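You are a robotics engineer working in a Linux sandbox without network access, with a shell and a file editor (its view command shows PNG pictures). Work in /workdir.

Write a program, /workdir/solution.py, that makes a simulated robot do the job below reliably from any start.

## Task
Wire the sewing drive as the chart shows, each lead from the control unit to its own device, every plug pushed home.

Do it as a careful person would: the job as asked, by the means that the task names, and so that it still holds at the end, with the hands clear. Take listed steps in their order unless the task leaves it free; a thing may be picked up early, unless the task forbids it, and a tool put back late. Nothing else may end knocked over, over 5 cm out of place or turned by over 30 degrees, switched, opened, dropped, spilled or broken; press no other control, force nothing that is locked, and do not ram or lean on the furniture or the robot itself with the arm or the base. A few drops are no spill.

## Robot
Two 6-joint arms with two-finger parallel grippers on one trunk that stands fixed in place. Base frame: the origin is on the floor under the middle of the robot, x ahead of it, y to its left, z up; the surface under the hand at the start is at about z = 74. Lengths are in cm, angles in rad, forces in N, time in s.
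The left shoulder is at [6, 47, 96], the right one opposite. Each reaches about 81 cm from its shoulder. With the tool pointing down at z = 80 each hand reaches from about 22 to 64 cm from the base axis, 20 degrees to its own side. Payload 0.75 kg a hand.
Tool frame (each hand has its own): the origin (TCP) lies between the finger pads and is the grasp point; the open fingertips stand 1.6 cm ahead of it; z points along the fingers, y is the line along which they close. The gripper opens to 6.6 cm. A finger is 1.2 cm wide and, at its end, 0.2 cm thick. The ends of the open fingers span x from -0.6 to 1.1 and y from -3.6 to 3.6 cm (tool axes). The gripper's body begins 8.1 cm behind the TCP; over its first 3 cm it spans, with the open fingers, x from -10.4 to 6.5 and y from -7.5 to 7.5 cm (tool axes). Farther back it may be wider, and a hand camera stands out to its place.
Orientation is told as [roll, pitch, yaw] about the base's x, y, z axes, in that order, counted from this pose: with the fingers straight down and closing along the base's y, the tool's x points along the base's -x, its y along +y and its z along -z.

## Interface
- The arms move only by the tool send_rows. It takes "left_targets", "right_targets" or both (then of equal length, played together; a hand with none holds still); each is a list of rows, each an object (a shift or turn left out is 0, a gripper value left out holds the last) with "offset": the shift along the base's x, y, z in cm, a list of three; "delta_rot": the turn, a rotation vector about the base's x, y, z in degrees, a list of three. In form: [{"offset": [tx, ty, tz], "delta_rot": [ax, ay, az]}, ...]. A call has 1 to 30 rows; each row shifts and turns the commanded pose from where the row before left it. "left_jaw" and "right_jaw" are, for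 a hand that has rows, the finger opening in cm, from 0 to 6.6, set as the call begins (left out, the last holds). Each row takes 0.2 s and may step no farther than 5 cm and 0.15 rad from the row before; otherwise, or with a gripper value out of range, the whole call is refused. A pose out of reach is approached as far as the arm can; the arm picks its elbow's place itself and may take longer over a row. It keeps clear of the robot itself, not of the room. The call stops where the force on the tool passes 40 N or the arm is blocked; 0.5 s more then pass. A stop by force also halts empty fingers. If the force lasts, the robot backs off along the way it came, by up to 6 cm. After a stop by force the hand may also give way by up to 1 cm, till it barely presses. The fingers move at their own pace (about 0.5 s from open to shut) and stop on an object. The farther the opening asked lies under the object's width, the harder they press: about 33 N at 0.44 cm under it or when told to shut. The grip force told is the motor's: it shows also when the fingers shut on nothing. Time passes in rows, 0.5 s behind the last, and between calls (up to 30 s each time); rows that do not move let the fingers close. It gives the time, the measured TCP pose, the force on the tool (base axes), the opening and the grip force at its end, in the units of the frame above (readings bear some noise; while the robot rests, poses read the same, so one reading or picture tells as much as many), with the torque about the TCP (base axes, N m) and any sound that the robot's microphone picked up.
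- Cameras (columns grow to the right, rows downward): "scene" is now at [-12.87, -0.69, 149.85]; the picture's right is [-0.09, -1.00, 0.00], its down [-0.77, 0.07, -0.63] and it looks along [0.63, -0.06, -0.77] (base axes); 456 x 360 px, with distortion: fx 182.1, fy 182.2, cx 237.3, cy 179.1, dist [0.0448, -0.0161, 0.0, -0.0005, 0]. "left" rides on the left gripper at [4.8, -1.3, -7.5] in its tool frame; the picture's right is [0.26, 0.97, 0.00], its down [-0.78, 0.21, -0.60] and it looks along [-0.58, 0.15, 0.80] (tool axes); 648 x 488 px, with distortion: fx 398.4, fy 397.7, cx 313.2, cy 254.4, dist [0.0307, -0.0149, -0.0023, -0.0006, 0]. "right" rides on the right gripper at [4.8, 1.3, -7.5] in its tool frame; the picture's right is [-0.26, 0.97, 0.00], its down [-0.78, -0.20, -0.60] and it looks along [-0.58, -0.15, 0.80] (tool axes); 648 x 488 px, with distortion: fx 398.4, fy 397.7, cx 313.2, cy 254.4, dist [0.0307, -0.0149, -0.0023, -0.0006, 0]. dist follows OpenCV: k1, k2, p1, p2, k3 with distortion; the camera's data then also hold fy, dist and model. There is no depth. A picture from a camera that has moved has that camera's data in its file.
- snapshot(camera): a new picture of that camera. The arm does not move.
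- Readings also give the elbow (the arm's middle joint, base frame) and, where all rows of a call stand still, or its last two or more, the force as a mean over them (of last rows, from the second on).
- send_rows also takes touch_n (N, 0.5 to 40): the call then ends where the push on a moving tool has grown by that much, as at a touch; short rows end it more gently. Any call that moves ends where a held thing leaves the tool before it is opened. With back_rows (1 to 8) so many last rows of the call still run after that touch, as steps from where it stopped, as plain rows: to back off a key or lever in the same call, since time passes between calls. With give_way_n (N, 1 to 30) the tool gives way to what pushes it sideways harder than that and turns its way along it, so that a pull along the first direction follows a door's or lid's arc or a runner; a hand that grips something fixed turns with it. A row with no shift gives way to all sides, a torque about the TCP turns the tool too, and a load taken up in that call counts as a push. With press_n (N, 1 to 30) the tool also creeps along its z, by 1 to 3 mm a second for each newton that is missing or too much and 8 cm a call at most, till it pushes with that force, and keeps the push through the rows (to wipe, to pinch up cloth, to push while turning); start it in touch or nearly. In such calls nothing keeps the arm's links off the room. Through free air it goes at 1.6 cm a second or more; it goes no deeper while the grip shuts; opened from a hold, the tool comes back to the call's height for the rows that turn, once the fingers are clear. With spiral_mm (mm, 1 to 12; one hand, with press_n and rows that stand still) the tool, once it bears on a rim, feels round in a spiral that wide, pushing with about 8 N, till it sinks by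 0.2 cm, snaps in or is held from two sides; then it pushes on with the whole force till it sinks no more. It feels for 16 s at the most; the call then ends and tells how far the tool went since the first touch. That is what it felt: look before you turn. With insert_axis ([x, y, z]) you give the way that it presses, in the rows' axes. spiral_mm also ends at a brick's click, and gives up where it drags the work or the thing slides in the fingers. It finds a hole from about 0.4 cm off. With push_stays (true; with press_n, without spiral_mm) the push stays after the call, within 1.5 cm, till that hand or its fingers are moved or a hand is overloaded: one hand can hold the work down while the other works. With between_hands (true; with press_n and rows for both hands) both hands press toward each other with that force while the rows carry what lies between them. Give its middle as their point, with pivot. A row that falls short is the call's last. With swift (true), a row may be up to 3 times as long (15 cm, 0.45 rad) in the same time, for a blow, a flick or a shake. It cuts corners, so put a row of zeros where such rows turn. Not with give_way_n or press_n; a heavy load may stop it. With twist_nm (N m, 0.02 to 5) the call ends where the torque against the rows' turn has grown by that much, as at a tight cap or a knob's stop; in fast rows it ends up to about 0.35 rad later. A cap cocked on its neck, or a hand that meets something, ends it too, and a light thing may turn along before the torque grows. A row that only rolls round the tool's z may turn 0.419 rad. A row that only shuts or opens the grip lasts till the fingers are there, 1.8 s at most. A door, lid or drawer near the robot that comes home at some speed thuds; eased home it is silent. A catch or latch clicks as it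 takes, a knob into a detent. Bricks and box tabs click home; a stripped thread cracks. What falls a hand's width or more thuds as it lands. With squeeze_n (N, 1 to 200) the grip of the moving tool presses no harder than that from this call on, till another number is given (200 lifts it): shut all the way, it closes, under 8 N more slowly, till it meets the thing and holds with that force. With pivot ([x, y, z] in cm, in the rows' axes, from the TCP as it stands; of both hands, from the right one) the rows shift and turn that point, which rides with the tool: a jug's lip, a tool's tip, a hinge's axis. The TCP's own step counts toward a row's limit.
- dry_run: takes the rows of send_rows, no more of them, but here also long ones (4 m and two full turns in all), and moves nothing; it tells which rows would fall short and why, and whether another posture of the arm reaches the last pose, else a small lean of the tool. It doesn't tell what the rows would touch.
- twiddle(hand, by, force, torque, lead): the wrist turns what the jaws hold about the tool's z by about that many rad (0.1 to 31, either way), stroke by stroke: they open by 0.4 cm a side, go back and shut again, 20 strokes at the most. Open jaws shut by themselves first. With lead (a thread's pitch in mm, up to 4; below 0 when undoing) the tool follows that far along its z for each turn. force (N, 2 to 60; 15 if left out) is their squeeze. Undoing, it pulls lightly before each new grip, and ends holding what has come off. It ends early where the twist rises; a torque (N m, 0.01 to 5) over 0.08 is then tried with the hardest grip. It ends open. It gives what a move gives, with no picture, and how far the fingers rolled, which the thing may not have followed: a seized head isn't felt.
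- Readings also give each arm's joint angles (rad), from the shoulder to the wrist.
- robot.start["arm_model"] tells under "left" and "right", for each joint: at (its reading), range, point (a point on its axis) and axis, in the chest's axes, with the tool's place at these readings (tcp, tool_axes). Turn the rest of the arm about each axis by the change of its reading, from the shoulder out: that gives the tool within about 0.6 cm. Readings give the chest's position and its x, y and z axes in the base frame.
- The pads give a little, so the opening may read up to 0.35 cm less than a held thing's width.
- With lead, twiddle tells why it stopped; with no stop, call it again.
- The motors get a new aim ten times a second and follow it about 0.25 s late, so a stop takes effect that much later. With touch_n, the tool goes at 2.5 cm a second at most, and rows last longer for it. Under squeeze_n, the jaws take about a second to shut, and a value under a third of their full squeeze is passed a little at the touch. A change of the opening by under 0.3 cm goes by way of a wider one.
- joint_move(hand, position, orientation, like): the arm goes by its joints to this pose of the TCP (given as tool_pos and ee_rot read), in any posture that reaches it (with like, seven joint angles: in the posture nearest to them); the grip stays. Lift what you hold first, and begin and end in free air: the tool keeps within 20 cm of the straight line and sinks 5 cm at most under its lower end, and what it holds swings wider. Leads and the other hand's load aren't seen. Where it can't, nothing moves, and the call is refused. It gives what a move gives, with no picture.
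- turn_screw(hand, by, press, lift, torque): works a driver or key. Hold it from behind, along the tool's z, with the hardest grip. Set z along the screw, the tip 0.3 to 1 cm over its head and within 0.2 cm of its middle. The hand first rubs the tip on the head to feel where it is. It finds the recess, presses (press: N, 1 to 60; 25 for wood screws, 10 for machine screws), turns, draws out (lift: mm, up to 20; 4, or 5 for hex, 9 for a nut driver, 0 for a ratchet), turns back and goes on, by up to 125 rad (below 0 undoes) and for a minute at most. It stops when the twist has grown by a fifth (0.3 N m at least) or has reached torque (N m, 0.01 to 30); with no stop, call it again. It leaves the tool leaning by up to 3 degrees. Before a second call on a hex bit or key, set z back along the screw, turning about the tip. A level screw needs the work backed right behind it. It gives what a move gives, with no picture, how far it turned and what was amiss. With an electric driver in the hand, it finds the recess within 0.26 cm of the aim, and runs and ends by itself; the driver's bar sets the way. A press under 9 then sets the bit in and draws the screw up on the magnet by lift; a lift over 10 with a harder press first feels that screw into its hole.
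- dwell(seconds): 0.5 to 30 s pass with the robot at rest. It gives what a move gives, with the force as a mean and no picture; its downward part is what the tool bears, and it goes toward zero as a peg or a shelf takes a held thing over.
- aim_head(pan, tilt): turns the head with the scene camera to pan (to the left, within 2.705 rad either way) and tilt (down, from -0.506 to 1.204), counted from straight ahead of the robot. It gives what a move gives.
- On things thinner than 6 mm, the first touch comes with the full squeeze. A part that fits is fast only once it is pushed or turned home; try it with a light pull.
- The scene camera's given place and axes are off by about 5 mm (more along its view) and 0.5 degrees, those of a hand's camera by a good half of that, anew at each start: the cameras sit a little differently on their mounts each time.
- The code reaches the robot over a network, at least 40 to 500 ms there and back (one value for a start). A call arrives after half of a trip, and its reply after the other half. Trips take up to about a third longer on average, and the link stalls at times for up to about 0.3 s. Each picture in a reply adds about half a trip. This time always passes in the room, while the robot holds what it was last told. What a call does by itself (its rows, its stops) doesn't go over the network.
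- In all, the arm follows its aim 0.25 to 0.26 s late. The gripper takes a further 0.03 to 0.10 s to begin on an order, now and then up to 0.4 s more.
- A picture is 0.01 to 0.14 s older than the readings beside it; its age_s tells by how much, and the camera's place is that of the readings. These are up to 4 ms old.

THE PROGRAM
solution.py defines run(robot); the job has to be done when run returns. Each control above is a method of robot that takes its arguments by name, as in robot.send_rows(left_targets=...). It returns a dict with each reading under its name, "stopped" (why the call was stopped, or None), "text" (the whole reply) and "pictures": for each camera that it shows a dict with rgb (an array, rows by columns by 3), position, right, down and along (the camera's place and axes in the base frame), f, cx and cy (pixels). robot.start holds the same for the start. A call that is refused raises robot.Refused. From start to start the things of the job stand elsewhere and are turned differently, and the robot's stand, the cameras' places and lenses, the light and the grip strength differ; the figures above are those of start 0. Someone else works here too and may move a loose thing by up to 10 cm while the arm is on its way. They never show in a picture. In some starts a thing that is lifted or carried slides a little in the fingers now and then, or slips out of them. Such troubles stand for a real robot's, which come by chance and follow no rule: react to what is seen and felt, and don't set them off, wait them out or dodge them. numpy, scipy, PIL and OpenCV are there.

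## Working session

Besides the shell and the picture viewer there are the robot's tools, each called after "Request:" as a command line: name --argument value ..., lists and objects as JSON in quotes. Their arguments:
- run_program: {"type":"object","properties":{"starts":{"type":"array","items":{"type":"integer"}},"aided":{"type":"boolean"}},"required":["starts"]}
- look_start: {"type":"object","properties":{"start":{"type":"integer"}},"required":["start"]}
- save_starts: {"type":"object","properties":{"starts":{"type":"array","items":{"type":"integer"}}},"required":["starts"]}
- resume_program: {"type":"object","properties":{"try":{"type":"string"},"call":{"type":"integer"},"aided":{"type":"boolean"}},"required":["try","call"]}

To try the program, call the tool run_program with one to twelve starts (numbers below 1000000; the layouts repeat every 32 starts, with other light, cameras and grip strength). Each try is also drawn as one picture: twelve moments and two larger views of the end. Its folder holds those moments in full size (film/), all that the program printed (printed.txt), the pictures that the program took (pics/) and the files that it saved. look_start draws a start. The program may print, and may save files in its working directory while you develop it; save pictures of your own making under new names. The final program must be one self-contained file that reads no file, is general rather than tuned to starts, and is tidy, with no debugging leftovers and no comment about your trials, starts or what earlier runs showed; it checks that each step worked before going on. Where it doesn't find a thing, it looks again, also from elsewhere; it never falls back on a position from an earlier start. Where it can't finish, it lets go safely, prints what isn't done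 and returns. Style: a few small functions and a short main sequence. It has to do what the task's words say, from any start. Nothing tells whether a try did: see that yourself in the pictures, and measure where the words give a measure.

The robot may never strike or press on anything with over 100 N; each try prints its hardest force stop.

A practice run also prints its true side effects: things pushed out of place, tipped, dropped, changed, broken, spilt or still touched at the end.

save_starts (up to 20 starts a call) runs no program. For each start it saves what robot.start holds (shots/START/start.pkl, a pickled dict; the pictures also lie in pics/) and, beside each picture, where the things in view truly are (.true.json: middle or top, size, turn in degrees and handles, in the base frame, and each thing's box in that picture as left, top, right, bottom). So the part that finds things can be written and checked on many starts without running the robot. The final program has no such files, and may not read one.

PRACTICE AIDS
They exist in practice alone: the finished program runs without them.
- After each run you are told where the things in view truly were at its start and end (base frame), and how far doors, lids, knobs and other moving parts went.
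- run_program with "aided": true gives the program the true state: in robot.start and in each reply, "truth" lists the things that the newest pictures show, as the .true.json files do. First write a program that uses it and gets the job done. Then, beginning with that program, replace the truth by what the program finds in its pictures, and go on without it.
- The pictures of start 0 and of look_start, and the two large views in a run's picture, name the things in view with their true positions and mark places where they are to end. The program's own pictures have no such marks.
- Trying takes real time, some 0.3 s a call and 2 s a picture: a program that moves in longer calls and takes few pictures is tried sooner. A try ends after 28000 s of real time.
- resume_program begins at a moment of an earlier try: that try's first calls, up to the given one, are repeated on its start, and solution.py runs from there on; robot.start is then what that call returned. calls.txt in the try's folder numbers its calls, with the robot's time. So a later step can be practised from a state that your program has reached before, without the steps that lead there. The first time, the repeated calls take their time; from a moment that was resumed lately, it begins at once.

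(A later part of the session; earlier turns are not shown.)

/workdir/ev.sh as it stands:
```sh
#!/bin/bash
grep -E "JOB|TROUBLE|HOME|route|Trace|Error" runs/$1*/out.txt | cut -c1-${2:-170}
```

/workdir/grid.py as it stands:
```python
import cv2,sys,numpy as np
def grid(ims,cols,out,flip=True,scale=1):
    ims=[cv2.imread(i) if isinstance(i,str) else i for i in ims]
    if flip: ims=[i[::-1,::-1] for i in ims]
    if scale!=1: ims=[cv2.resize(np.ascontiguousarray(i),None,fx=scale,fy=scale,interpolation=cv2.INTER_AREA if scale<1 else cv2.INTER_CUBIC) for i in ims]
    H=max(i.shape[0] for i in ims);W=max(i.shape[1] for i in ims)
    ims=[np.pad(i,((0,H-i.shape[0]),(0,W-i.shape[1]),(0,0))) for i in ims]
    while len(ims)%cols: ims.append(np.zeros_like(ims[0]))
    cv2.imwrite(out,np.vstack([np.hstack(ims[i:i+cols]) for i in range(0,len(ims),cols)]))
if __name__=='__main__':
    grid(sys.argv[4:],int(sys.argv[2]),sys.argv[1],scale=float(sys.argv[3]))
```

View /workdir/v/a.png

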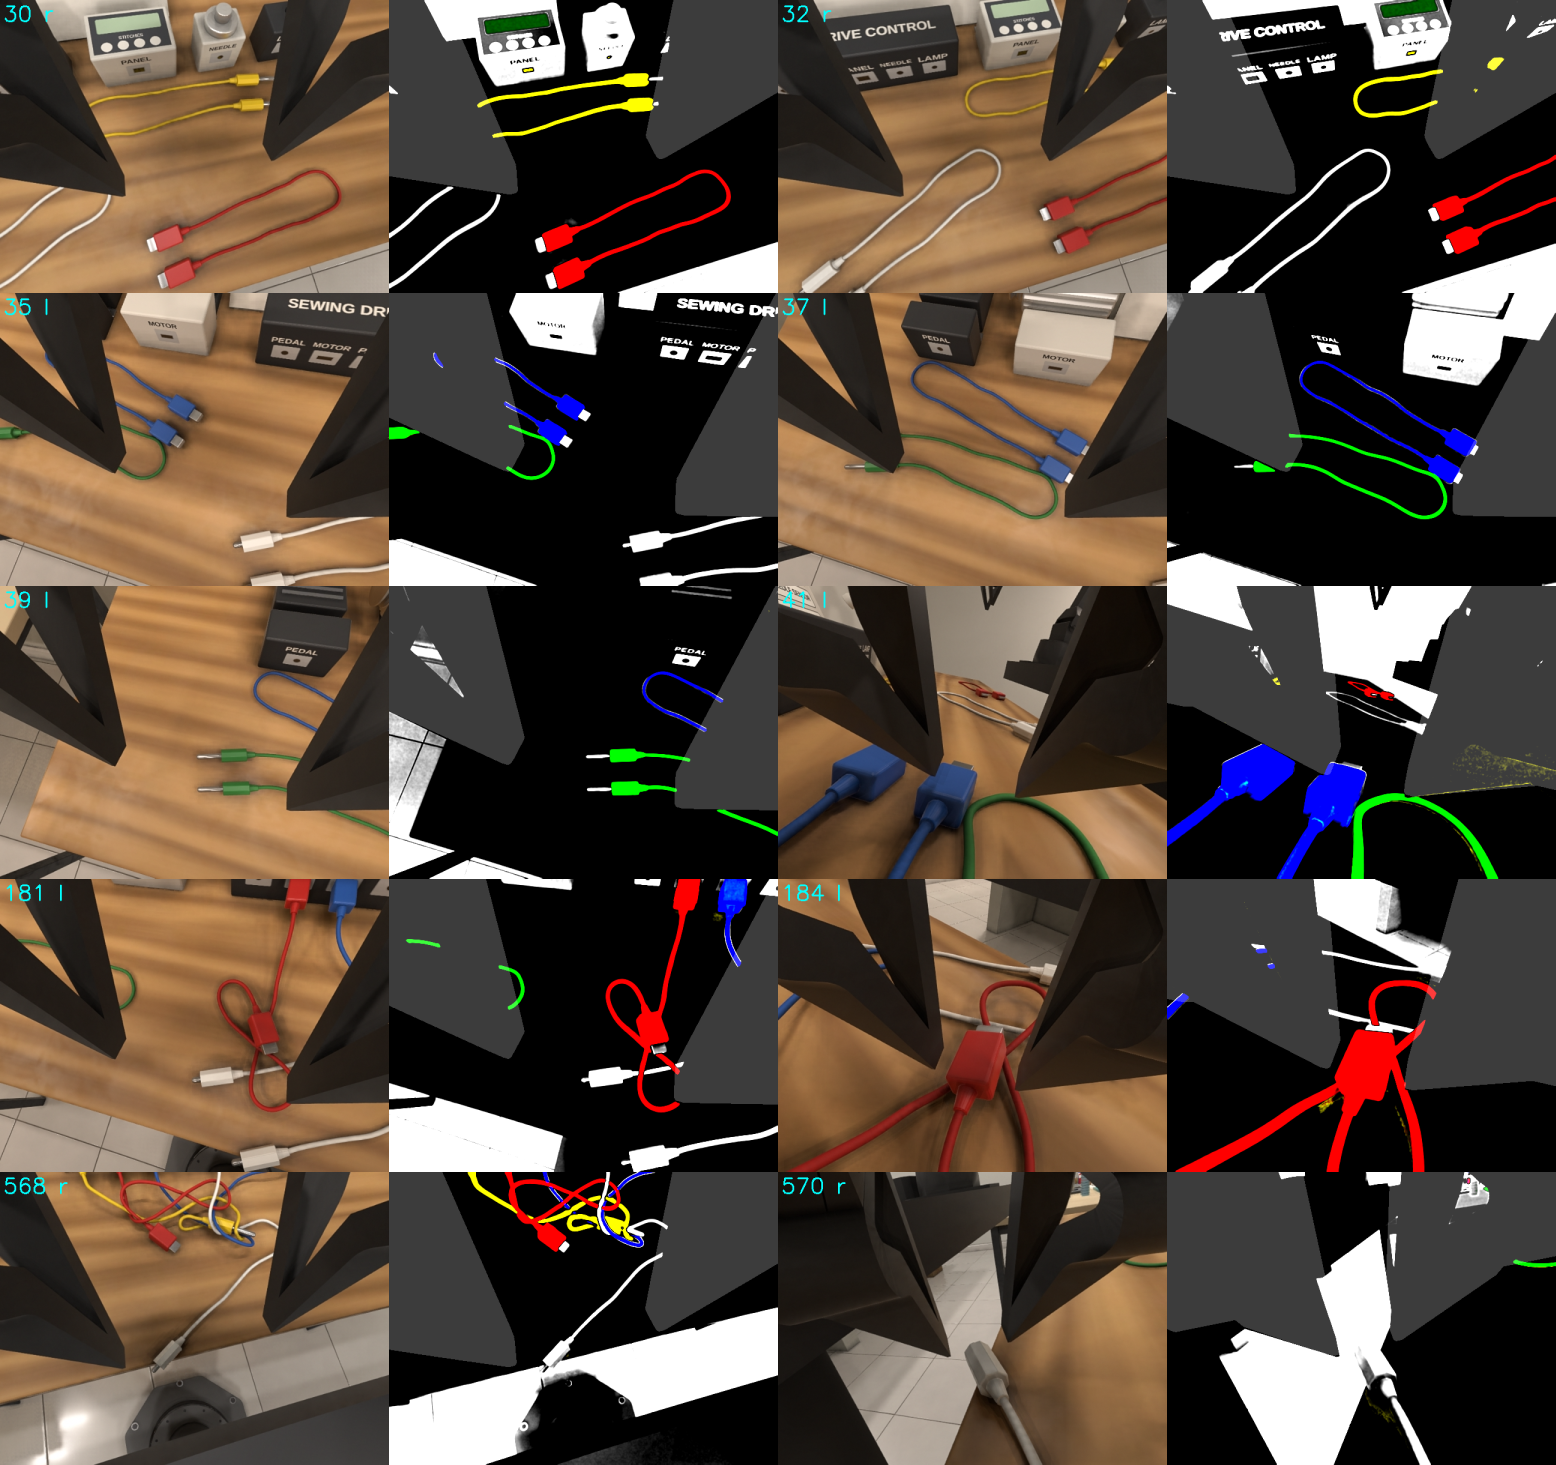

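```bash
cd /workdir && for s in 0 1 4; do echo == $s; ./ev.sh 015_start$s 150; done
```

```text
== 0
37 JOB right yellow cost 18.7 grasp 17.4 -0.10 pitch 28  lean 0.0 crossed  from (-7.5 -29.1 0.8 yaw -100) to 8.40
73 HOME yellow 8.40
75 JOB right red cost 20.9 grasp 20.4 -0.10 pitch 28  lean -0.0 crossed  from (-18.6 -21.6 0.7 yaw 119) to 4.20
107 HOME red 4.20
113 JOB right white cost 20.3 grasp 20.3 -0.95 pitch 0  lean -0.0 crossed  from (-9.1 -1.5 0.8 yaw 70) to -8.40
141 HOME white -8.40
143 JOB right white cost 8.3 grasp 7.8 -0.10 pitch 10  lean -0.0 crossed  from (-10.2 0.0 0.8 yaw 40) to -39.50
170 HOME white -39.50
176 JOB right blue cost 18.7 grasp 11.0 -0.10 pitch 28 back lean 0.0 crossed  from (-5.4 11.9 0.7 yaw -120) to (-18.0 3.0 0.7 yaw 180)
190 JOB right blue cost 6.5 grasp 6.5 -0.10 pitch 20  lean 0.0 crossed  from (-18.1 2.9 0.7 yaw -160) to 0.00
222 HOME blue 0.00
226 JOB right red cost 16.6 grasp 8.3 -0.10 pitch -14 back lean 0.0   from (-22.8 -24.7 0.7 yaw -149) to (-19.5 7.0 0.7 yaw 180)
242 JOB left red cost 13.9 grasp 6.4 -0.55 pitch 20 back lean -0.0 crossed  from (-17.8 6.9 0.7 yaw 119) to (-19.5 13.0 0.7 yaw 180)
256 JOB left red cost 10.2 grasp 8.7 -0.10 pitch 20  lean -0.0 crossed  from (-17.4 12.3 0.7 yaw 130) to 22.50
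286 HOME red 22.50
288 JOB left green cost 20.7 grasp 13.0 -0.10 pitch 35  lean -0.0 crossed  from (-15.6 45.0 0.8 yaw 100) to -4.20
367 TROUBLE the left arm fell short: stopped in row 4 (left hand): the force on the tool passed its limit at 40 N (the readings are from after the sto
376 JOB right green cost 15.3 grasp 10.8 0.35 pitch 20  lean 0.0   from (-2.4 -4.1 3.2 yaw 0) to -4.20
384 TROUBLE the right arm fell short: stopped in row 4 (right hand): the force on the tool passed its limit at 40 N (the readings are from after the s
392 JOB right green cost 19.7 grasp 15.3 -0.10 pitch 10  lean -0.0   from (-2.5 -4.2 3.2 yaw 0) to -4.20
447 HOME green -4.20
456 JOB left green cost 18.1 grasp 9.6 -0.10 pitch 20  lean -0.0 crossed  from (-16.5 28.4 0.8 yaw 80) to (-15.0 14.8 0.8 yaw 90)
470 JOB right green cost 7.6 grasp 5.5 -0.10 pitch 20  lean -0.0 crossed  from (-14.8 15.0 0.8 yaw 90) to -30.50
503 HOME green -30.50
507 JOB right yellow cost 22.1 grasp 13.3 0.35 pitch -14 back lean 0.0 crossed  from (-21.1 -20.4 0.8 yaw -149) to (-19.5 2.8 0.8 yaw -120)
521 JOB left yellow cost 8.8 grasp 6.7 -0.10 pitch 0  lean -0.0 crossed  from (-22.9 4.1 0.8 yaw 170) to 37.00
577 HOME yellow 37.00
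== 1
39 JOB left blue cost 20.5 grasp 20.2 -0.95 pitch 28  lean 0.0 crossed  from (-10.0 14.3 0.7 yaw -100) to 0.00
71 HOME blue 0.00
74 JOB left red cost 17.1 grasp 17.1 -0.10 pitch 0  lean -0.0 crossed  from (-16.6 -8.4 0.7 yaw 70) to 22.50
102 HOME red 22.50
105 JOB left red cost 9.6 grasp 7.9 -0.10 pitch 28  lean 0.0   from (-5.8 -6.1 0.7 yaw -19) to 4.20
134 HOME red 4.20
136 JOB left green cost 13.5 grasp 10.4 -0.10 pitch 28  lean -0.0 crossed  from (-10.9 41.9 0.8 yaw 80) to -4.20
174 HOME green -4.20
178 JOB left green cost 15.0 grasp 6.1 -0.10 pitch 20 back lean -0.0   from (-8.2 27.2 0.8 yaw 80) to (-19.5 -1.0 0.8 yaw 119)
191 JOB right green cost 4.3 grasp 3.3 -0.10 pitch 20  lean -0.0 crossed  from (-21.0 -1.9 0.8 yaw 160) to -30.50
225 HOME green -30.50
235 JOB right blue cost 19.3 grasp 16.6 -0.10 pitch 0  lean -0.0 crossed  from (-3.9 -18.3 0.7 yaw 40) to -20.00
265 HOME blue -20.00
265       route 9 0.07
267       route 9 -0.65
269 JOB right white cost 14.9 grasp 14.7 -0.10 pitch 10  lean -0.0   from (-5.8 -16.6 0.8 yaw 109) to -8.40
296 HOME white -8.40
302 JOB right white cost 15.0 grasp 11.0 -0.10 pitch 28  lean -0.0   from (-13.3 -7.5 0.8 yaw 149) to -39.50
330 HOME white -39.50
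334 JOB right yellow cost 26.0 grasp 10.9 0.35 pitch 20 back lean 0.0 crossed  from (-3.3 -44.4 0.8 yaw -90) to (-13.5 -27.0 0.8 yaw 119)
348 JOB right yellow cost 12.5 grasp 5.3 -0.10 pitch 35  lean -0.0 crossed  from (-16.6 -29.1 0.8 yaw 109) to 8.40
388 TROUBLE the right arm fell short: stopped in row 3 (right hand): the force on the tool passed its limit at 40 N (the readings are from after the s
397 JOB left yellow cost 11.4 grasp 7.1 -0.10 pitch 20  lean -0.0   from (-1.8 8.4 3.1 yaw 0) to 8.40
405 TROUBLE the left arm fell short: stopped in row 4 (left hand): the force on the tool passed its limit at 40 N (the readings are from after the sto
409 HOME yellow 8.40
416 JOB right yellow cost 14.5 grasp 6.1 -0.10 pitch 20 back lean 0.0 crossed  from (-14.1 -27.9 0.8 yaw -80) to (-18.0 -5.0 0.8 yaw -120)
430 JOB left yellow cost 2.6 grasp 2.1 -0.10 pitch 20  lean 0.0 crossed  from (-19.8 -5.8 0.8 yaw -149) to 37.00
464 HOME yellow 37.00
== 4
55 JOB left blue cost 17.7 grasp 17.4 -0.55 pitch 28  lean 0.0 crossed  from (-9.6 20.9 0.7 yaw -69) to 0.00
100 HOME blue 0.00
123 JOB left red cost 21.7 grasp 13.8 -0.10 pitch 28 back lean -0.0 crossed  from (-10.6 -9.6 0.7 yaw 80) to (-9.0 14.1 0.7 yaw 90)
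138 JOB left red cost 9.7 grasp 9.7 -0.10 pitch 20  lean -0.0 crossed  from (-9.0 14.1 0.7 yaw 90) to 4.20
166 HOME red 4.20
171 JOB left blue cost 16.3 grasp 7.7 -0.10 pitch 28  lean -0.0 crossed  from (-5.5 8.1 0.7 yaw 40) to (-15.0 -17.9 0.7 yaw -59)
187 JOB right blue cost 11.4 grasp 3.7 -0.10 pitch 20  lean 0.0 crossed side from (-14.7 -17.8 1.0 yaw -69) to (-13.5 -23.9 0.7 yaw -59)
203 JOB right blue cost 5.3 grasp 4.5 0.35 pitch 20  lean 0.0 crossed  from (-15.9 -21.4 0.7 yaw 0) to -20.00
213 TROUBLE the blue plug is not seen between the fingers
220 JOB right blue cost 13.3 grasp 12.5 -0.10 pitch 20  lean 0.0 crossed  from (-21.9 -19.5 0.7 yaw 0) to -20.00
228 TROUBLE the right arm fell short: out of reach
233 JOB right blue cost 11.2 grasp 10.2 -0.55 pitch 10  lean 0.0 crossed  from (-24.1 -19.2 0.7 yaw -10) to -20.00
241 TROUBLE the right arm fell short: out of reach
246 JOB right blue cost 10.5 grasp 9.7 -0.10 pitch 20  lean 0.0 crossed  from (-25.9 -18.4 0.7 yaw -10) to -20.00
249 TROUBLE the right arm fell short: out of reach
254 JOB right blue cost 13.3 grasp 12.0 0.35 pitch 28  lean 0.0 crossed  from (-25.9 -18.4 0.7 yaw -10) to -20.00
255 TROUBLE the right arm fell short: out of reach
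260 JOB right blue cost 16.5 grasp 14.9 -0.95 pitch 35  lean 0.0 crossed  from (-25.9 -18.4 0.7 yaw -10) to -20.00
261 TROUBLE the right arm fell short: out of reach
266 JOB right blue cost 19.7 grasp 18.9 -0.10 pitch 20  lean 0.0 crossed  from (-25.8 -18.4 0.7 yaw -10) to -20.00
269 TROUBLE the right arm fell short: out of reach
274 JOB right blue cost 22.0 grasp 20.3 -0.55 pitch 40  lean 0.0 crossed  from (-25.9 -18.4 0.7 yaw -10) to -20.00
275 TROUBLE the right arm fell short: out of reach
283 JOB right yellow cost 21.9 grasp 12.8 -0.10 pitch 28  lean 0.0 crossed  from (-9.3 -30.4 0.8 yaw -90) to (-12.0 2.1 0.8 yaw 59)
300 JOB left yellow cost 8.8 grasp 8.2 -0.10 pitch 10  lean -0.0 crossed  from (-12.7 0.2 0.8 yaw 80) to 8.40
334 HOME yellow 8.40
339 JOB right yellow cost 17.6 grasp 9.0 -0.10 pitch 20 back lean 0.0 crossed  from (-9.6 -21.4 0.8 yaw -80) to (-19.5 2.1 0.8 yaw -120)
354 JOB left yellow cost 6.9 grasp 5.5 -0.10 pitch 0  lean 0.0 crossed  from (-22.9 0.8 0.8 yaw -170) to 37.00
431 HOME yellow 37.00
433 JOB left white cost 13.6 grasp 11.1 0.35 pitch 10  lean -0.0 crossed  from (-16.8 -1.0 0.8 yaw 50) to -8.40
443 TROUBLE the white plug sits too awkwardly in the fingers
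452 JOB left green cost 14.8 grasp 9.1 -0.10 pitch 28  lean -0.0 crossed  from (-6.0 48.5 0.8 yaw 100) to -4.20
548 HOME green -4.20
553 JOB left green cost 15.7 grasp 6.3 -0.10 pitch 35  lean -0.0 crossed  from (-11.4 33.6 0.8 yaw 100) to (-10.5 -17.9 0.8 yaw -59)
570 JOB right green cost 2.3 grasp 2.1 -0.10 pitch 20  lean 0.0 crossed  from (-11.2 -17.8 0.8 yaw -50) to -30.50
603 HOME green -30.50
608 JOB left white cost 24.4 grasp 15.6 -2.35 pitch 20  lean -0.0 crossed  from (-20.5 -3.7 0.8 yaw 50) to (-18.0 -19.9 0.8 yaw -59)
623 JOB right white cost 5.8 grasp 5.4 -0.55 pitch 28  lean 0.0 crossed  from (-17.5 -17.5 0.8 yaw -10) to -39.50
651 HOME white -39.50
653 JOB right white cost 5.5 grasp 4.4 -0.10 pitch 40  lean -0.0   from (-22.6 -12.4 0.8 yaw 100) to -8.40
685 HOME white -8.40
687 JOB right blue cost 13.1 grasp 12.9 -0.55 pitch 10  lean -0.0 crossed  from (-19.8 -19.9 0.7 yaw 10) to -20.00
716 HOME blue -20.00
```

```bash
cd /workdir && for s in 6 7; do echo == $s; ./ev.sh 015_start$s 150; done
```

```text
== 6
54 JOB right yellow cost 21.5 grasp 18.4 -0.10 pitch 40  lean 0.0   from (-8.1 -28.0 0.8 yaw -90) to 8.40
88 HOME yellow 8.40
90 JOB right white cost 21.8 grasp 21.8 -0.10 pitch 28  lean -0.0   from (-10.3 0.5 0.8 yaw 100) to -8.40
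118 HOME white -8.40
121 JOB left blue cost 13.6 grasp 10.0 -0.95 pitch 40  lean 0.0   from (-8.8 20.1 0.7 yaw -90) to 0.00
153 HOME blue 0.00
171 JOB right yellow cost 14.9 grasp 6.1 -0.10 pitch 20  lean 0.0 crossed  from (-4.8 -22.0 0.8 yaw -90) to (-19.5 -3.8 0.8 yaw -90)
186 JOB left yellow cost 2.5 grasp 2.1 -0.10 pitch 28  lean 0.0 crossed  from (-22.6 -5.5 0.8 yaw -120) to 37.00
221 HOME yellow 37.00
229 JOB left green cost 20.0 grasp 17.1 -0.10 pitch 40  lean -0.0 crossed  from (-24.0 27.0 0.8 yaw 70) to -4.20
237 TROUBLE the left arm fell short: out of reach
240 TROUBLE outside the left arm fell short: out of reach
242 JOB right green cost 19.0 grasp 18.7 -0.55 pitch 40  lean -0.0 crossed  from (-26.1 21.9 0.8 yaw 70) to -4.20
244 TROUBLE the right arm fell short: out of reach
250 JOB left green cost 20.0 grasp 17.1 -0.10 pitch 40  lean -0.0 crossed  from (-20.4 26.0 0.8 yaw 70) to -4.20
284 HOME green -4.20
290 JOB right red cost 20.4 grasp 9.5 -0.10 pitch 20  lean -0.0 crossed  from (-16.5 -25.8 0.7 yaw 90) to (-19.5 10.1 0.7 yaw 29)
307 JOB left red cost 7.3 grasp 5.9 -0.10 pitch 40  lean 0.0 crossed  from (-22.6 8.7 0.7 yaw 0) to 4.20
315 TROUBLE the left arm fell short: out of reach
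318 TROUBLE outside the left arm fell short: out of reach
319 TROUBLE outside the left arm fell short: out of reach
321 JOB right green cost 17.0 grasp 15.3 -0.10 pitch 40  lean -0.0 crossed  from (-26.1 21.0 0.8 yaw 100) to -30.50
358 HOME green -30.50
380 JOB right white cost 19.1 grasp 11.0 -0.10 pitch 20 back lean 0.0   from (-7.5 0.2 0.8 yaw -100) to (-16.5 -3.9 0.8 yaw 150)
394 JOB right white cost 1.2 grasp 0.5 -0.10 pitch 28  lean 0.0   from (-14.2 -11.2 0.8 yaw -50) to -39.50
422 HOME white -39.50
426 JOB right blue cost 20.1 grasp 12.3 0.35 pitch -14  lean 0.0 crossed  from (-5.2 -3.7 0.7 yaw -80) to (-18.0 -1.9 0.7 yaw 180)
433 TROUBLE the fingers did not close on the blue plug alone
436 TROUBLE outside the right arm fell short: something holds it back
== 7
39 JOB left blue cost 10.6 grasp 10.3 -0.10 pitch 40  lean 0.0 crossed  from (-4.2 24.3 0.7 yaw -60) to 0.00
71 HOME blue 0.00
75 JOB left blue cost 20.7 grasp 12.4 -0.10 pitch 10  lean 0.0 crossed  from (-9.0 15.5 0.7 yaw -50) to (-19.5 -0.6 0.7 yaw 150)
90 JOB right blue cost 9.1 grasp 8.7 -0.10 pitch 0  lean 0.0 crossed  from (-24.4 0.2 0.7 yaw -140) to -20.00
93 TROUBLE the right arm fell short: out of reach
100 JOB right blue cost 16.0 grasp 15.6 0.35 pitch 10  lean 0.0 crossed  from (-24.3 0.2 0.7 yaw -130) to -20.00
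131 HOME blue -20.00
133 JOB right yellow cost 15.0 grasp 11.9 -0.10 pitch 35  lean 0.0   from (-4.8 -26.4 0.8 yaw -50) to 8.40
193 HOME yellow 8.40
197 JOB right yellow cost 19.4 grasp 10.7 -0.10 pitch 20  lean 0.0 crossed  from (-9.0 -25.5 0.8 yaw -69) to (-18.0 -12.6 0.8 yaw -90)
211 JOB left yellow cost 9.5 grasp 6.7 -0.10 pitch 20  lean 0.0 crossed  from (-17.7 -13.2 0.8 yaw -69) to 37.00
245 HOME yellow 37.00
255 JOB left white cost 19.2 grasp 17.1 0.35 pitch 10  lean 0.0 crossed  from (-13.2 8.6 0.8 yaw -69) to -8.40
257 TROUBLE the white plug is no longer where it was seen
264 JOB left white cost 17.5 grasp 16.1 -0.95 pitch 35  lean -0.0 crossed  from (-15.0 16.5 0.8 yaw 80) to -8.40
295 HOME white -8.40
297 JOB right white cost 14.0 grasp 13.4 -0.95 pitch 40  lean -0.0 crossed  from (-12.9 9.8 0.8 yaw 90) to -39.50
307 TROUBLE the right arm fell short: stopped in row 24 (right hand): the force on the tool passed its limit at 40 N (the readings are from after the 
315 JOB right white cost 10.5 grasp 9.9 -0.10 pitch 28  lean -0.0   from (-14.8 3.6 0.8 yaw 50) to -39.50
342 HOME white -39.50
347 JOB right green cost 10.7 grasp 10.3 -0.10 pitch 20  lean -0.0 crossed  from (-11.2 -1.9 0.8 yaw 119) to -30.50
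383 HOME green -30.50
385 JOB right green cost 9.1 grasp 7.8 0.35 pitch 20  lean -0.0 crossed  from (-19.5 -13.5 0.8 yaw 109) to -4.20
420 HOME green -4.20
425 JOB right red cost 17.2 grasp 9.3 -0.10 pitch 20  lean -0.0 crossed  from (-19.8 -19.3 0.7 yaw 130) to (-16.5 3.3 0.7 yaw 59)
441 JOB left red cost 6.5 grasp 6.5 -0.10 pitch 20  lean -0.0 crossed  from (-17.5 1.5 0.7 yaw 100) to 4.20
469 HOME red 4.20
```

```bash
cd /workdir && python3 - <<'EOF'
import cv2,glob,numpy as np
from grid import grid
ims=[]
for s in (0,1,4,5,6,7,8):
    f=sorted(glob.glob(f'runs/015_start{s}/film/*'));print(s,[x.split('/')[-1] for x in f][-3:],cv2.imread(f[-1]).shape)
EOF
```

```text
0 ['09_740s.png', '10_870s.png', '11_978s.png'] (400, 640, 3)
1 ['09_689s.png', '10_769s.png', '11_859s.png'] (400, 640, 3)
4 ['09_858s.png', '10_1008s.png', '11_1149s.png'] (400, 640, 3)
5 ['09_1078s.png', '10_1260s.png', '11_1478s.png'] (400, 640, 3)
6 ['09_606s.png', '10_715s.png', '11_799s.png'] (400, 640, 3)
7 ['09_558s.png', '10_734s.png', '11_807s.png'] (400, 640, 3)
8 ['09_840s.png', '10_986s.png', '11_1136s.png'] (400, 640, 3)
```

```bash
cd /workdir && for s in 5 8; do echo == $s; ./ev.sh 015_start$s 130 | head -48; done
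```

```text
== 5
39 JOB right red cost 19.8 grasp 16.4 -0.55 pitch 40  lean -0.0 crossed  from (-14.5 -8.1 0.7 yaw 80) to 4.20
86 HOME red 4.20
89 JOB left blue cost 18.2 grasp 14.7 -0.55 pitch 40  lean 0.0 crossed  from (-6.7 9.5 0.7 yaw -69) to 0.00
120 HOME blue 0.00
123 JOB left red cost 16.7 grasp 13.4 -0.55 pitch 40  lean 0.0 crossed  from (-8.7 -8.5 0.7 yaw -19) to 22.50
152 HOME red 22.50
154 JOB left blue cost 13.3 grasp 4.5 -0.10 pitch 28  lean 0.0   from (-3.4 10.5 0.7 yaw -10) to (-9.0 -5.9 0.7 yaw -59)
168 JOB right blue cost 0.3 grasp 0.3 -0.10 pitch 10  lean -0.0   from (-8.4 -6.3 0.7 yaw 109) to -20.00
278 TROUBLE the blue plug does not go into the panel socket of the device
285 JOB right blue cost 6.3 grasp 6.3 -0.10 pitch 10  lean 0.0 crossed  from (-11.5 -9.7 0.7 yaw -40) to -20.00
314 HOME blue -20.00
316 JOB right yellow cost 14.7 grasp 9.4 -0.10 pitch 40  lean 0.0 crossed  from (-12.0 -36.4 0.8 yaw -90) to 8.40
391 TROUBLE the right arm fell short: stopped in row 4 (right hand): the force on the tool passed its limit at 40 N (the readings 
400 JOB left yellow cost 10.3 grasp 7.3 -0.10 pitch 35  lean -0.0   from (-2.0 8.4 3.2 yaw 0) to 8.40
408 TROUBLE the left arm fell short: stopped in row 4 (left hand): the force on the tool passed its limit at 40 N (the readings ar
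416 JOB left yellow cost 12.5 grasp 9.4 -0.55 pitch 28  lean 0.0   from (-2.2 8.5 3.1 yaw 0) to 8.40
424 TROUBLE the left arm fell short: stopped in row 4 (left hand): the force on the tool passed its limit at 40 N (the readings ar
432 JOB left yellow cost 14.7 grasp 11.7 0.35 pitch 40  lean 0.0   from (-2.4 8.5 3.1 yaw 0) to 8.40
440 TROUBLE the left arm fell short: stopped in row 4 (left hand): the force on the tool passed its limit at 40 N (the readings ar
448 JOB left yellow cost 17.7 grasp 14.1 -0.95 pitch 20  lean 0.0   from (-2.5 8.5 3.2 yaw 0) to 8.40
503 HOME yellow 8.40
512 JOB right yellow cost 15.6 grasp 6.9 -0.10 pitch 20 back lean 0.0 crossed  from (-9.0 -25.6 0.8 yaw -90) to (-16.5 6.1 0.8 yaw
528 JOB left yellow cost 2.6 grasp 2.6 -0.10 pitch 0  lean -0.0 crossed  from (-16.5 5.9 0.8 yaw 170) to 37.00
564 HOME yellow 37.00
567 JOB right white cost 7.1 grasp 7.1 -0.10 pitch 20  lean -0.0   from (-22.3 1.1 0.8 yaw 109) to -8.40
613 HOME white -8.40
615 JOB right white cost 4.7 grasp 4.1 -0.10 pitch 28  lean -0.0   from (-18.7 2.9 0.8 yaw 130) to -39.50
643 HOME white -39.50
646 JOB left green cost 16.6 grasp 9.4 -0.10 pitch 40  lean -0.0 crossed  from (-10.2 47.3 0.8 yaw 100) to -4.20
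677 TROUBLE the left arm fell short: stopped in row 4 (left hand): the force on the tool passed its limit at 40 N (the readings ar
686 JOB right green cost 12.1 grasp 7.3 -0.10 pitch 35  lean 0.0   from (-1.9 -4.2 3.2 yaw 0) to -4.20
747 TROUBLE the right arm fell short: stopped in row 5 (right hand): the force on the tool passed its limit at 40 N (the readings 
755 JOB right green cost 14.4 grasp 9.4 -0.55 pitch 28  lean -0.0   from (-2.4 -4.2 3.2 yaw 0) to -4.20
763 TROUBLE the right arm fell short: stopped in row 4 (right hand): the force on the tool passed its limit at 40 N (the readings 
771 JOB right green cost 16.6 grasp 11.7 0.35 pitch 40  lean -0.0   from (-2.4 -4.2 3.1 yaw 0) to -4.20
806 TROUBLE the right arm fell short: stopped in row 6 (right hand): the force on the tool passed its limit at 40 N (the readings 
814 JOB right green cost 19.6 grasp 14.1 -0.95 pitch 20  lean 0.0   from (-3.2 -4.2 3.1 yaw 0) to -4.20
890 TROUBLE the right arm fell short: something holds it back
894 TROUBLE outside the right arm fell short: something holds it back
895 TROUBLE outside the right arm fell short: something holds it back
896 TROUBLE outside the right arm fell short: something holds it back
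897 TROUBLE outside the right arm fell short: something holds it back
898 TROUBLE outside the right arm fell short: something holds it back
899 TROUBLE outside the right arm fell short: something holds it back
900 TROUBLE outside the right arm fell short: something holds it back
901 TROUBLE outside the right arm fell short: something holds it back
902 TROUBLE outside the right arm fell short: something holds it back
911 JOB right green cost 9.7 grasp 9.1 -0.10 pitch 28  lean 0.0 crossed  from (-18.4 -2.4 0.8 yaw -50) to -4.20
== 8
39 JOB left blue cost 25.8 grasp 24.6 -0.10 pitch 35  lean 0.0 crossed  from (-6.4 12.0 0.7 yaw -90) to 0.00
86 HOME blue 0.00
92 JOB right yellow cost 27.7 grasp 19.4 -0.10 pitch 35  lean 0.0   from (-6.4 -20.7 0.8 yaw -60) to (-13.5 8.9 0.8 yaw 59)
107 JOB left yellow cost 20.4 grasp 20.4 -0.10 pitch 20  lean -0.0 crossed  from (-10.6 8.4 0.8 yaw 119) to 8.40
140 HOME yellow 8.40
146 JOB left blue cost 27.3 grasp 18.0 -0.10 pitch 20  lean 0.0 crossed  from (-2.5 13.1 0.7 yaw -19) to (-18.0 -13.1 0.7 yaw -59)
161 JOB right blue cost 11.2 grasp 7.6 -0.10 pitch 10  lean 0.0   from (-17.8 -13.5 0.7 yaw -90) to -20.00
189 HOME blue -20.00
193 JOB right yellow cost 18.9 grasp 9.8 -0.55 pitch 20 back lean 0.0 crossed  from (-5.4 -23.1 0.8 yaw -80) to (-19.5 0.9 0.8 yaw
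201 TROUBLE the right arm fell short: stopped in row 10 (right hand): the force on the tool passed its limit at 40 N (the readings
209 JOB right yellow cost 18.0 grasp 9.6 -0.10 pitch 28 back lean 0.2 crossed  from (-5.7 -21.0 0.8 yaw -80) to (-18.0 0.9 0.8 yaw
218 TROUBLE the right arm fell short: stopped in row 9 (right hand): the force on the tool passed its limit at 40 N (the readings 
226 JOB right yellow cost 15.0 grasp 6.6 3.00 pitch 20 back lean 0.0   from (-5.5 -19.6 0.8 yaw -80) to (-18.0 0.9 0.8 yaw -150)
242 JOB left yellow cost 9.4 grasp 9.4 -0.95 pitch 0  lean 0.0 crossed  from (-17.7 0.3 0.8 yaw -170) to 37.00
313 TROUBLE the left arm fell short: stopped in row 5 (left hand): the force on the tool passed its limit at 40 N (the readings ar
321 JOB left yellow cost 10.6 grasp 10.6 -0.10 pitch 0  lean -0.0   from (-2.3 37.1 3.1 yaw 0) to 37.00
323 TROUBLE the yellow plug is no longer where it was seen
331 JOB left yellow cost 12.8 grasp 12.4 0.35 pitch 10  lean -0.0   from (-2.7 37.1 2.9 yaw 0) to 37.00
333 TROUBLE the yellow plug is no longer where it was seen
341 JOB left yellow cost 16.3 grasp 16.3 -0.55 pitch 0  lean -0.0   from (-2.3 37.0 3.0 yaw 1) to 37.00
343 TROUBLE the yellow plug is no longer where it was seen
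351 JOB left yellow cost 19.7 grasp 19.3 -0.10 pitch 10  lean -0.0   from (-2.3 37.0 3.1 yaw 0) to 37.00
384 HOME yellow 37.00
394 JOB left green cost 16.2 grasp 10.2 -0.10 pitch 35  lean -0.0 crossed  from (-9.9 48.0 0.8 yaw 119) to -4.20
485 HOME green -4.20
489 JOB left red cost 15.4 grasp 15.4 0.35 pitch 10  lean 0.0   from (-14.7 -4.5 0.7 yaw -80) to 22.50
496 TROUBLE the fingers did not close on the red plug alone
507 JOB left green cost 15.2 grasp 6.1 -0.10 pitch 20  lean -0.0 crossed  from (-17.2 32.1 0.8 yaw 100) to (-21.0 2.9 0.8 yaw 90)
521 JOB right green cost 3.7 grasp 3.5 -0.10 pitch 0  lean -0.0 crossed  from (-23.2 0.6 0.8 yaw 160) to -30.50
554 HOME green -30.50
557 JOB left red cost 12.9 grasp 12.9 -0.10 pitch 0  lean -0.0 crossed  from (-13.9 0.3 0.7 yaw 109) to 22.50
622 HOME red 22.50
625 JOB right white cost 18.3 grasp 17.6 -0.95 pitch 20  lean -0.0   from (-15.6 -5.1 0.8 yaw 50) to -8.40
652 HOME white -8.40
654 JOB right white cost 4.7 grasp 4.1 -0.10 pitch 28  lean -0.0   from (-7.6 -2.2 0.8 yaw 70) to -39.50
682 HOME white -39.50
685 JOB left red cost 15.0 grasp 15.0 -0.95 pitch 40  lean 0.0 crossed  from (-3.6 6.2 0.7 yaw -19) to 4.20
689 TROUBLE the left arm fell short: stopped in row 1 (left hand): the force on the tool passed its limit at 43 N (the readings ar
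694 JOB left red cost 19.9 grasp 19.9 -0.95 pitch 40  lean 0.0 crossed  from (-3.6 6.2 0.7 yaw -19) to 4.20
698 TROUBLE the left arm fell short: stopped in row 1 (left hand): the force on the tool passed its limit at 40 N (the readings ar
703 JOB left red cost 21.9 grasp 21.8 -0.95 pitch 35  lean 0.0 crossed  from (-3.7 6.2 0.7 yaw -19) to 4.20
749 TROUBLE the left arm fell short: stopped in row 5 (left hand): the held thing left the tool; the commanded pose is now the mea
754 JOB left red cost 7.8 grasp 7.4 -0.55 pitch 28  lean 0.0   from (-1.5 4.4 0.7 yaw 0) to 4.20
756 TROUBLE the red plug is no longer where it was seen
764 JOB left red cost 6.5 grasp 6.3 -0.10 pitch 35  lean 0.0   from (-1.9 4.5 3.2 yaw -6) to 4.20
792 HOME red 4.20
811 JOB right blue cost 6.3 grasp 6.3 -0.10 pitch 10  lean 0.0 crossed  from (-4.0 -19.9 0.7 yaw -29) to -20.00
840 HOME blue -20.00
```

```bash
cd /workdir && cat > rng.sh <<'EOF'
#!/bin/bash
awk -v a=$2 -v b=$3 '$1>=a && $1<=b' runs/$1*/out.txt | cut -c1-${4:-170}
EOF
chmod +x rng.sh; ./rng.sh 015_start5 316 408 140; echo; ./rng.sh 015_start5 528 564 140
```

```text
316    look right True (-12.8 -34.6 18.4 yaw 179) jump [-0.    0.02  0.    0.01  0.15 -0.02] rt 694
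316    plugs [('y', '(-12.0 -36.4 0.8 yaw -90)', 0.89), ('y', '(-8.2 -36.6 0.8 yaw -90)', 0.89), ('g', '(-13.9 46.2 0.8 yaw 109)', 0.85), ('
316 JOB right yellow cost 14.7 grasp 9.4 -0.10 pitch 40  lean 0.0 crossed  from (-12.0 -36.4 0.8 yaw -90) to 8.40
318    look right False (-12.4 -35.6 5.0 yaw 92) jump [ 0.01  0.01 -0.01 -0.01 -0.1   0.06] rt 705
318 hover fit 0.84 [ 0.05  0.07  0.06  0.26 -0.06 -0.91] vs truth [-0.12 -0.02  0.11] pitch 0.3 yaw 0.1
322 down [ 0.   -0.11  0.03  0.03 -0.16 -0.42]
323 width 1.37
326    look right True (-9.9 8.0 6.7 yaw 162) jump [-0.06 -0.02  0.    0.09  0.01  0.16] rt 724
326 hold fit True 0.90 [ 0.33 -0.03  0.13 -0.26 -4.2   0.05] vs truth [ 0.02 -0.   -0.06] pitch -5.4 yaw -0.7 1.36
329    look right True (-8.1 8.1 4.0 yaw 164) jump [ 0.01 -0.01  0.02  0.08  0.06  0.1 ] rt 734
329 hold fit True 0.97 [-0.   -0.    0.01 -0.02  0.64 -0.11] vs truth [ 0.04 -0.02  0.05] pitch 1.8 yaw 1.2 1.36
335 at rim [ 0.    0.03 -0.04 -0.05 -0.06 -0.03] room 0.28 [-10.2 -16.3   5.1]
336   push 1.00 [-2.43 -0.03  0.06 -0.1  -0.03  0.04] [ -9.9 -16.3   4.7] None False
337   push 1.00 [-1.83  0.03  0.05 -0.06  0.19 -0.23] [-13.  -18.7   4.7] None False
338   push 1.00 [-1.29  0.07  0.06  0.13  0.08 -0.16] [-10.9 -14.3   4.6] None False
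339   push 1.00 [-1.11  0.14 -0.03  0.06  0.39 -0.4 ] [-19.  -24.4   8.6] None False
340   push 4.00 [-1.1   0.15 -0.06  0.1   0.56 -0.29] [-19.5 -19.6   8.5] None False
341   push 7.00 [-1.03  0.17 -0.08 -0.45  0.76 -0.65] [-24.5 -26.4   8.5] None False
342   push 10.00 [-1.01  0.18 -0.09 -0.27  0.82 -0.73] [-21.6 -17.8   7.5] None False
343   push 13.00 [-0.98  0.2  -0.06 -0.44  0.75 -0.72] [-1.1  0.8  1.5] stopped in row 1 (right hand): the force on the tool passed its limi
348    look right True (-7.9 7.9 4.3 yaw 164) jump [-0.03 -0.02  0.01  0.08  0.09  0.12] rt 770
348 hold fit True 0.88 [-0.   -0.    0.01  0.07 -0.68  0.03] vs truth [ 0.01 -0.   -0.02] pitch -1.8 yaw -0.1 1.36
354 at rim [0.02 0.11 0.   0.21 0.1  0.01] room 0.28 [ -8.7 -14.9   4.7]
355   push 1.00 [-2.64 -0.07  0.02 -0.   -0.12  0.28] [-10.8 -14.9   4.2] None False
356   push 1.00 [-2.03 -0.03  0.02  0.11 -0.15  0.23] [-10.7 -17.6   5.1] None False
357   push 1.00 [-1.72  0.04 -0.01  0.39  0.29 -0.23] [-16.1 -20.3   7. ] None False
358   push 1.00 [-1.39  0.03  0.01  0.43  0.34 -0.22] [-13.9 -19.5   5.4] None False
359   push 1.00 [-1.11  0.09  0.01  0.46  0.62 -0.58] [-17.7 -22.8   6.5] None False
360   push 1.00 [-1.08  0.18 -0.09  0.27  1.02 -0.74] [-20.5 -26.    9. ] None False
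361   push 4.00 [-1.06  0.2  -0.11  0.34  0.87 -0.85] [-21.2 -23.8   9.8] None False
362   push 7.00 [-1.06  0.2  -0.12  0.08  0.82 -1.01] [-25.  -25.4   8.3] None False
363   push 10.00 [-1.05  0.2  -0.13  0.08  0.82 -1.01] [-18.5 -13.1   6. ] None False
364   push 13.00 [-1.03  0.21 -0.15 -0.01  0.66 -1.04] [-26.9 -25.    7.7] None False
365   push 16.00 [-1.04  0.24 -0.14 -0.33  0.39 -1.09] [ 6.5 11.7  1.9] stopped in row 1 (right hand): the force on the tool passed its limi
370    look right True (-7.8 8.0 4.5 yaw 164) jump [-0.01  0.    0.01  0.06  0.13  0.05] rt 810
370 hold fit True 0.89 [ 0.01  0.01  0.01  0.08 -0.5   0.17] vs truth [ 0.01  0.   -0.06] pitch -1.3 yaw -0.4 1.36
376 at rim [-0.01 -0.07 -0.03  0.14  0.22  0.13] room 0.29 [-10.3 -16.9   3.8]
377   push 1.00 [-2.8   0.11  0.01 -0.19 -0.24 -0.09] [-12.  -17.7   3.8] None False
378   push 1.00 [-2.71  0.15 -0.13 -0.16  0.22 -0.35] [-14.  -19.6   5.2] None False
379   push 4.00 [-2.38 -0.02 -0.13 -0.47 -0.04 -0.07] [-8.3 -8.5  1.5] None False
380   push 4.00 [-1.95 -0.   -0.18 -0.44 -0.22 -0.02] [-14.5 -18.    1. ] None False
381   push 4.00 [-1.49  0.04 -0.17 -0.29 -0.21 -0.36] [-15.5 -18.4   3.3] None False
382   push 4.00 [-1.13  0.04 -0.17 -0.3   0.02 -0.54] [-17.9 -21.5   4.3] None False
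383   push 4.00 [-1.04  0.09 -0.18 -0.34  0.2  -0.8 ] [-21.3 -24.5   6.9] None False
384   push 7.00 [-0.95  0.1  -0.16 -0.49  0.17 -1.02] [-23.9 -24.5   8.2] None False
385   push 10.00 [-0.92  0.1  -0.17 -0.53  0.07 -0.91] [-19.1 -14.8   5.1] None False
386   push 13.00 [-0.87  0.11 -0.22 -0.98 -0.11 -0.94] [-26.6 -25.    5.5] None False
387   push 16.00 [-0.67  0.07 -0.27 -1.39 -0.65 -0.87] [-25.  -19.2   3.7] None False
388   push 16.00 [-0.45  0.1  -0.28 -1.54 -0.79 -0.77] [-29.6 -23.4   3.7] None False
389   push 16.00 [-0.26  0.1  -0.22 -2.02 -1.09 -1.  ] [ 6.7 12.   0.7] stopped in row 1 (right hand): the force on the tool passed its limi
391 TROUBLE the right arm fell short: stopped in row 4 (right hand): the force on the tool passed its limit at 40 N (the readings are from a
395    look right True (-4.9 6.9 7.6 yaw 166) jump [-0.04 -0.02 -0.02 -0.1   0.1   0.08] rt 859
395 home fit yellow 8.40 0.79 [-0.39 -0.08 -0.03 -8.89  0.45  0.72]
398    look left True (-9.7 6.4 12.7 yaw -179) jump [ 0.1   0.05  0.02 -0.06 -0.08  0.13] rt 867
398 home fit yellow 8.40 0.90 [-0.43 -0.03 -0.01 -0.49  0.31  0.41]
400    look left True (-4.3 13.6 13.9 yaw -150) jump [-0.06  0.01  0.11 -0.04 -0.14 -0.02] rt 871
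400 home fit yellow 8.40 0.91 [-0.49 -0.04 -0.03  5.04 -0.35  0.88]
400 CHECKPOINT cpu 63
400    plugs [('y', '(-8.2 -36.6 0.8 yaw -90)', 0.89), ('g', '(-13.9 46.2 0.8 yaw 109)', 0.85), ('g', '(-10.2 47.3 0.8 yaw 100)', 0.83), ('w
400 JOB left yellow cost 10.3 grasp 7.3 -0.10 pitch 35  lean -0.0   from (-2.0 8.4 3.2 yaw 0) to 8.40
402    look left True (-3.2 8.8 7.0 yaw 179) jump [-0.02  0.06 -0.01 -0.01  0.01 -0.15] rt 877
402 hover fit 0.75 [-0.2  -0.02  0.19  1.81  1.12 -0.23] vs truth [-0.19 -0.04  0.16] pitch 0.7 yaw -0.4
406 down [ 0.03 -0.22  0.24 -0.37 -0.4  -0.05]
407 width 1.47
408 TROUBLE the left arm fell short: stopped in row 4 (left hand): the force on the tool passed its limit at 40 N (the readings are from aft

528    look left False (-18.8 7.9 16.8 yaw -179) jump [ 0.03 -0.    0.01  0.   -0.01  0.1 ] rt 1135
528 CHECKPOINT cpu 87
528    plugs [('y', '(-16.5 5.9 0.8 yaw 170)', 0.84), ('g', '(-13.9 46.2 0.8 yaw 109)', 0.85), ('g', '(-10.2 47.3 0.8 yaw 100)', 0.83), ('w'
528 JOB left yellow cost 2.6 grasp 2.6 -0.10 pitch 0  lean -0.0 crossed  from (-16.5 5.9 0.8 yaw 170) to 37.00
531    look left False (-16.2 6.3 4.7 yaw -10) jump [-0.06 -0.   -0.02 -0.11  0.08  0.01] rt 1148
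531 hover fit 0.94 [-0.13 -0.06 -0.   -1.47  0.61  4.36] vs truth [ 1.88 -0.29  0.05] pitch -0.4 yaw 16.4
535 down [-0.13  0.04  0.12  0.04  0.03 -0.05]
536 width 1.36
540    look left True (-10.1 37.0 7.8 yaw -179) jump [-0.04  0.04  0.01 -0.01  0.02 -0.  ] rt 1183
540 hold fit True 0.91 [-0.04 -0.01 -0.09  0.13  0.97 -0.53] vs truth [ 0.23  0.61 -0.03] pitch -4.7 yaw -34.8 1.37
543    look left False (-7.4 37.3 3.8 yaw -179) jump [-0.01  0.03  0.02 -0.09  0.    0.01] rt 1192
543 hold fit False 0.89 [-0.   -0.01  0.01 -0.01  0.06 -0.4 ] vs truth [ 0.09  0.24 -0.01] pitch -0.1 yaw -18.4 1.37
549 at rim [-0.04  0.07 -0.05 -0.17  0.06  0.11] room 0.63 [-9.5  1.6  2.6]
550   push 1.00 [-2.66 -0.08  0.01 -0.22 -0.17  0.  ] [-10.2   1.2   2.8] None False
551   push 1.00 [-2.1  -0.11 -0.   -0.2  -0.17  0.02] [-10.2   2.1   1.8] None False
552   push 1.00 [-1.77 -0.14 -0.03 -0.02  0.17  0.04] [-14.5   3.5   4.6] None False
553   push 1.00 [-1.37 -0.14 -0.04 -0.01  0.17  0.17] [-14.8   2.9   5.7] None False
554   push 1.00 [-1.18 -0.16 -0.08  0.06  0.51  0.07] [-18.8   4.6   6.6] None False
555   push 4.00 [-1.04 -0.14 -0.05  0.07  0.63 -0.03] [-23.1   4.9   5.8] None False
556   push 7.00 [-0.73 -0.13 -0.07  0.08  0.57 -0.19] [-26.1   5.5   4.8] None False
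557   push 7.00 [-0.34 -0.12 -0.07  0.2   0.35 -0.19] [-25.4   5.1   5.5] None False
558   push 7.00 [-0.1  -0.13 -0.07  0.34  0.58 -0.51] [-30.2   6.1   7.2] None False
559   push 7.00 [-0.1  -0.11 -0.07  0.34  0.7  -0.68] [-29.6   6.    7.8] None False
560   push 10.00 [-0.09 -0.08 -0.05  0.42  0.88 -1.36] [-3.1  0.8  4.3] stopped in row 1 (left hand): the force on the tool passed its limit
564    look left True (-1.6 37.0 8.4 yaw 179) jump [-0.03  0.03 -0.02  0.02  0.02 -0.03] rt 1222
564 home fit yellow 37.00 0.96 [-0.14 -0.   -0.03  0.5  -0.85 -0.15]
564 HOME yellow 37.00
564 CHECKPOINT cpu 90
```

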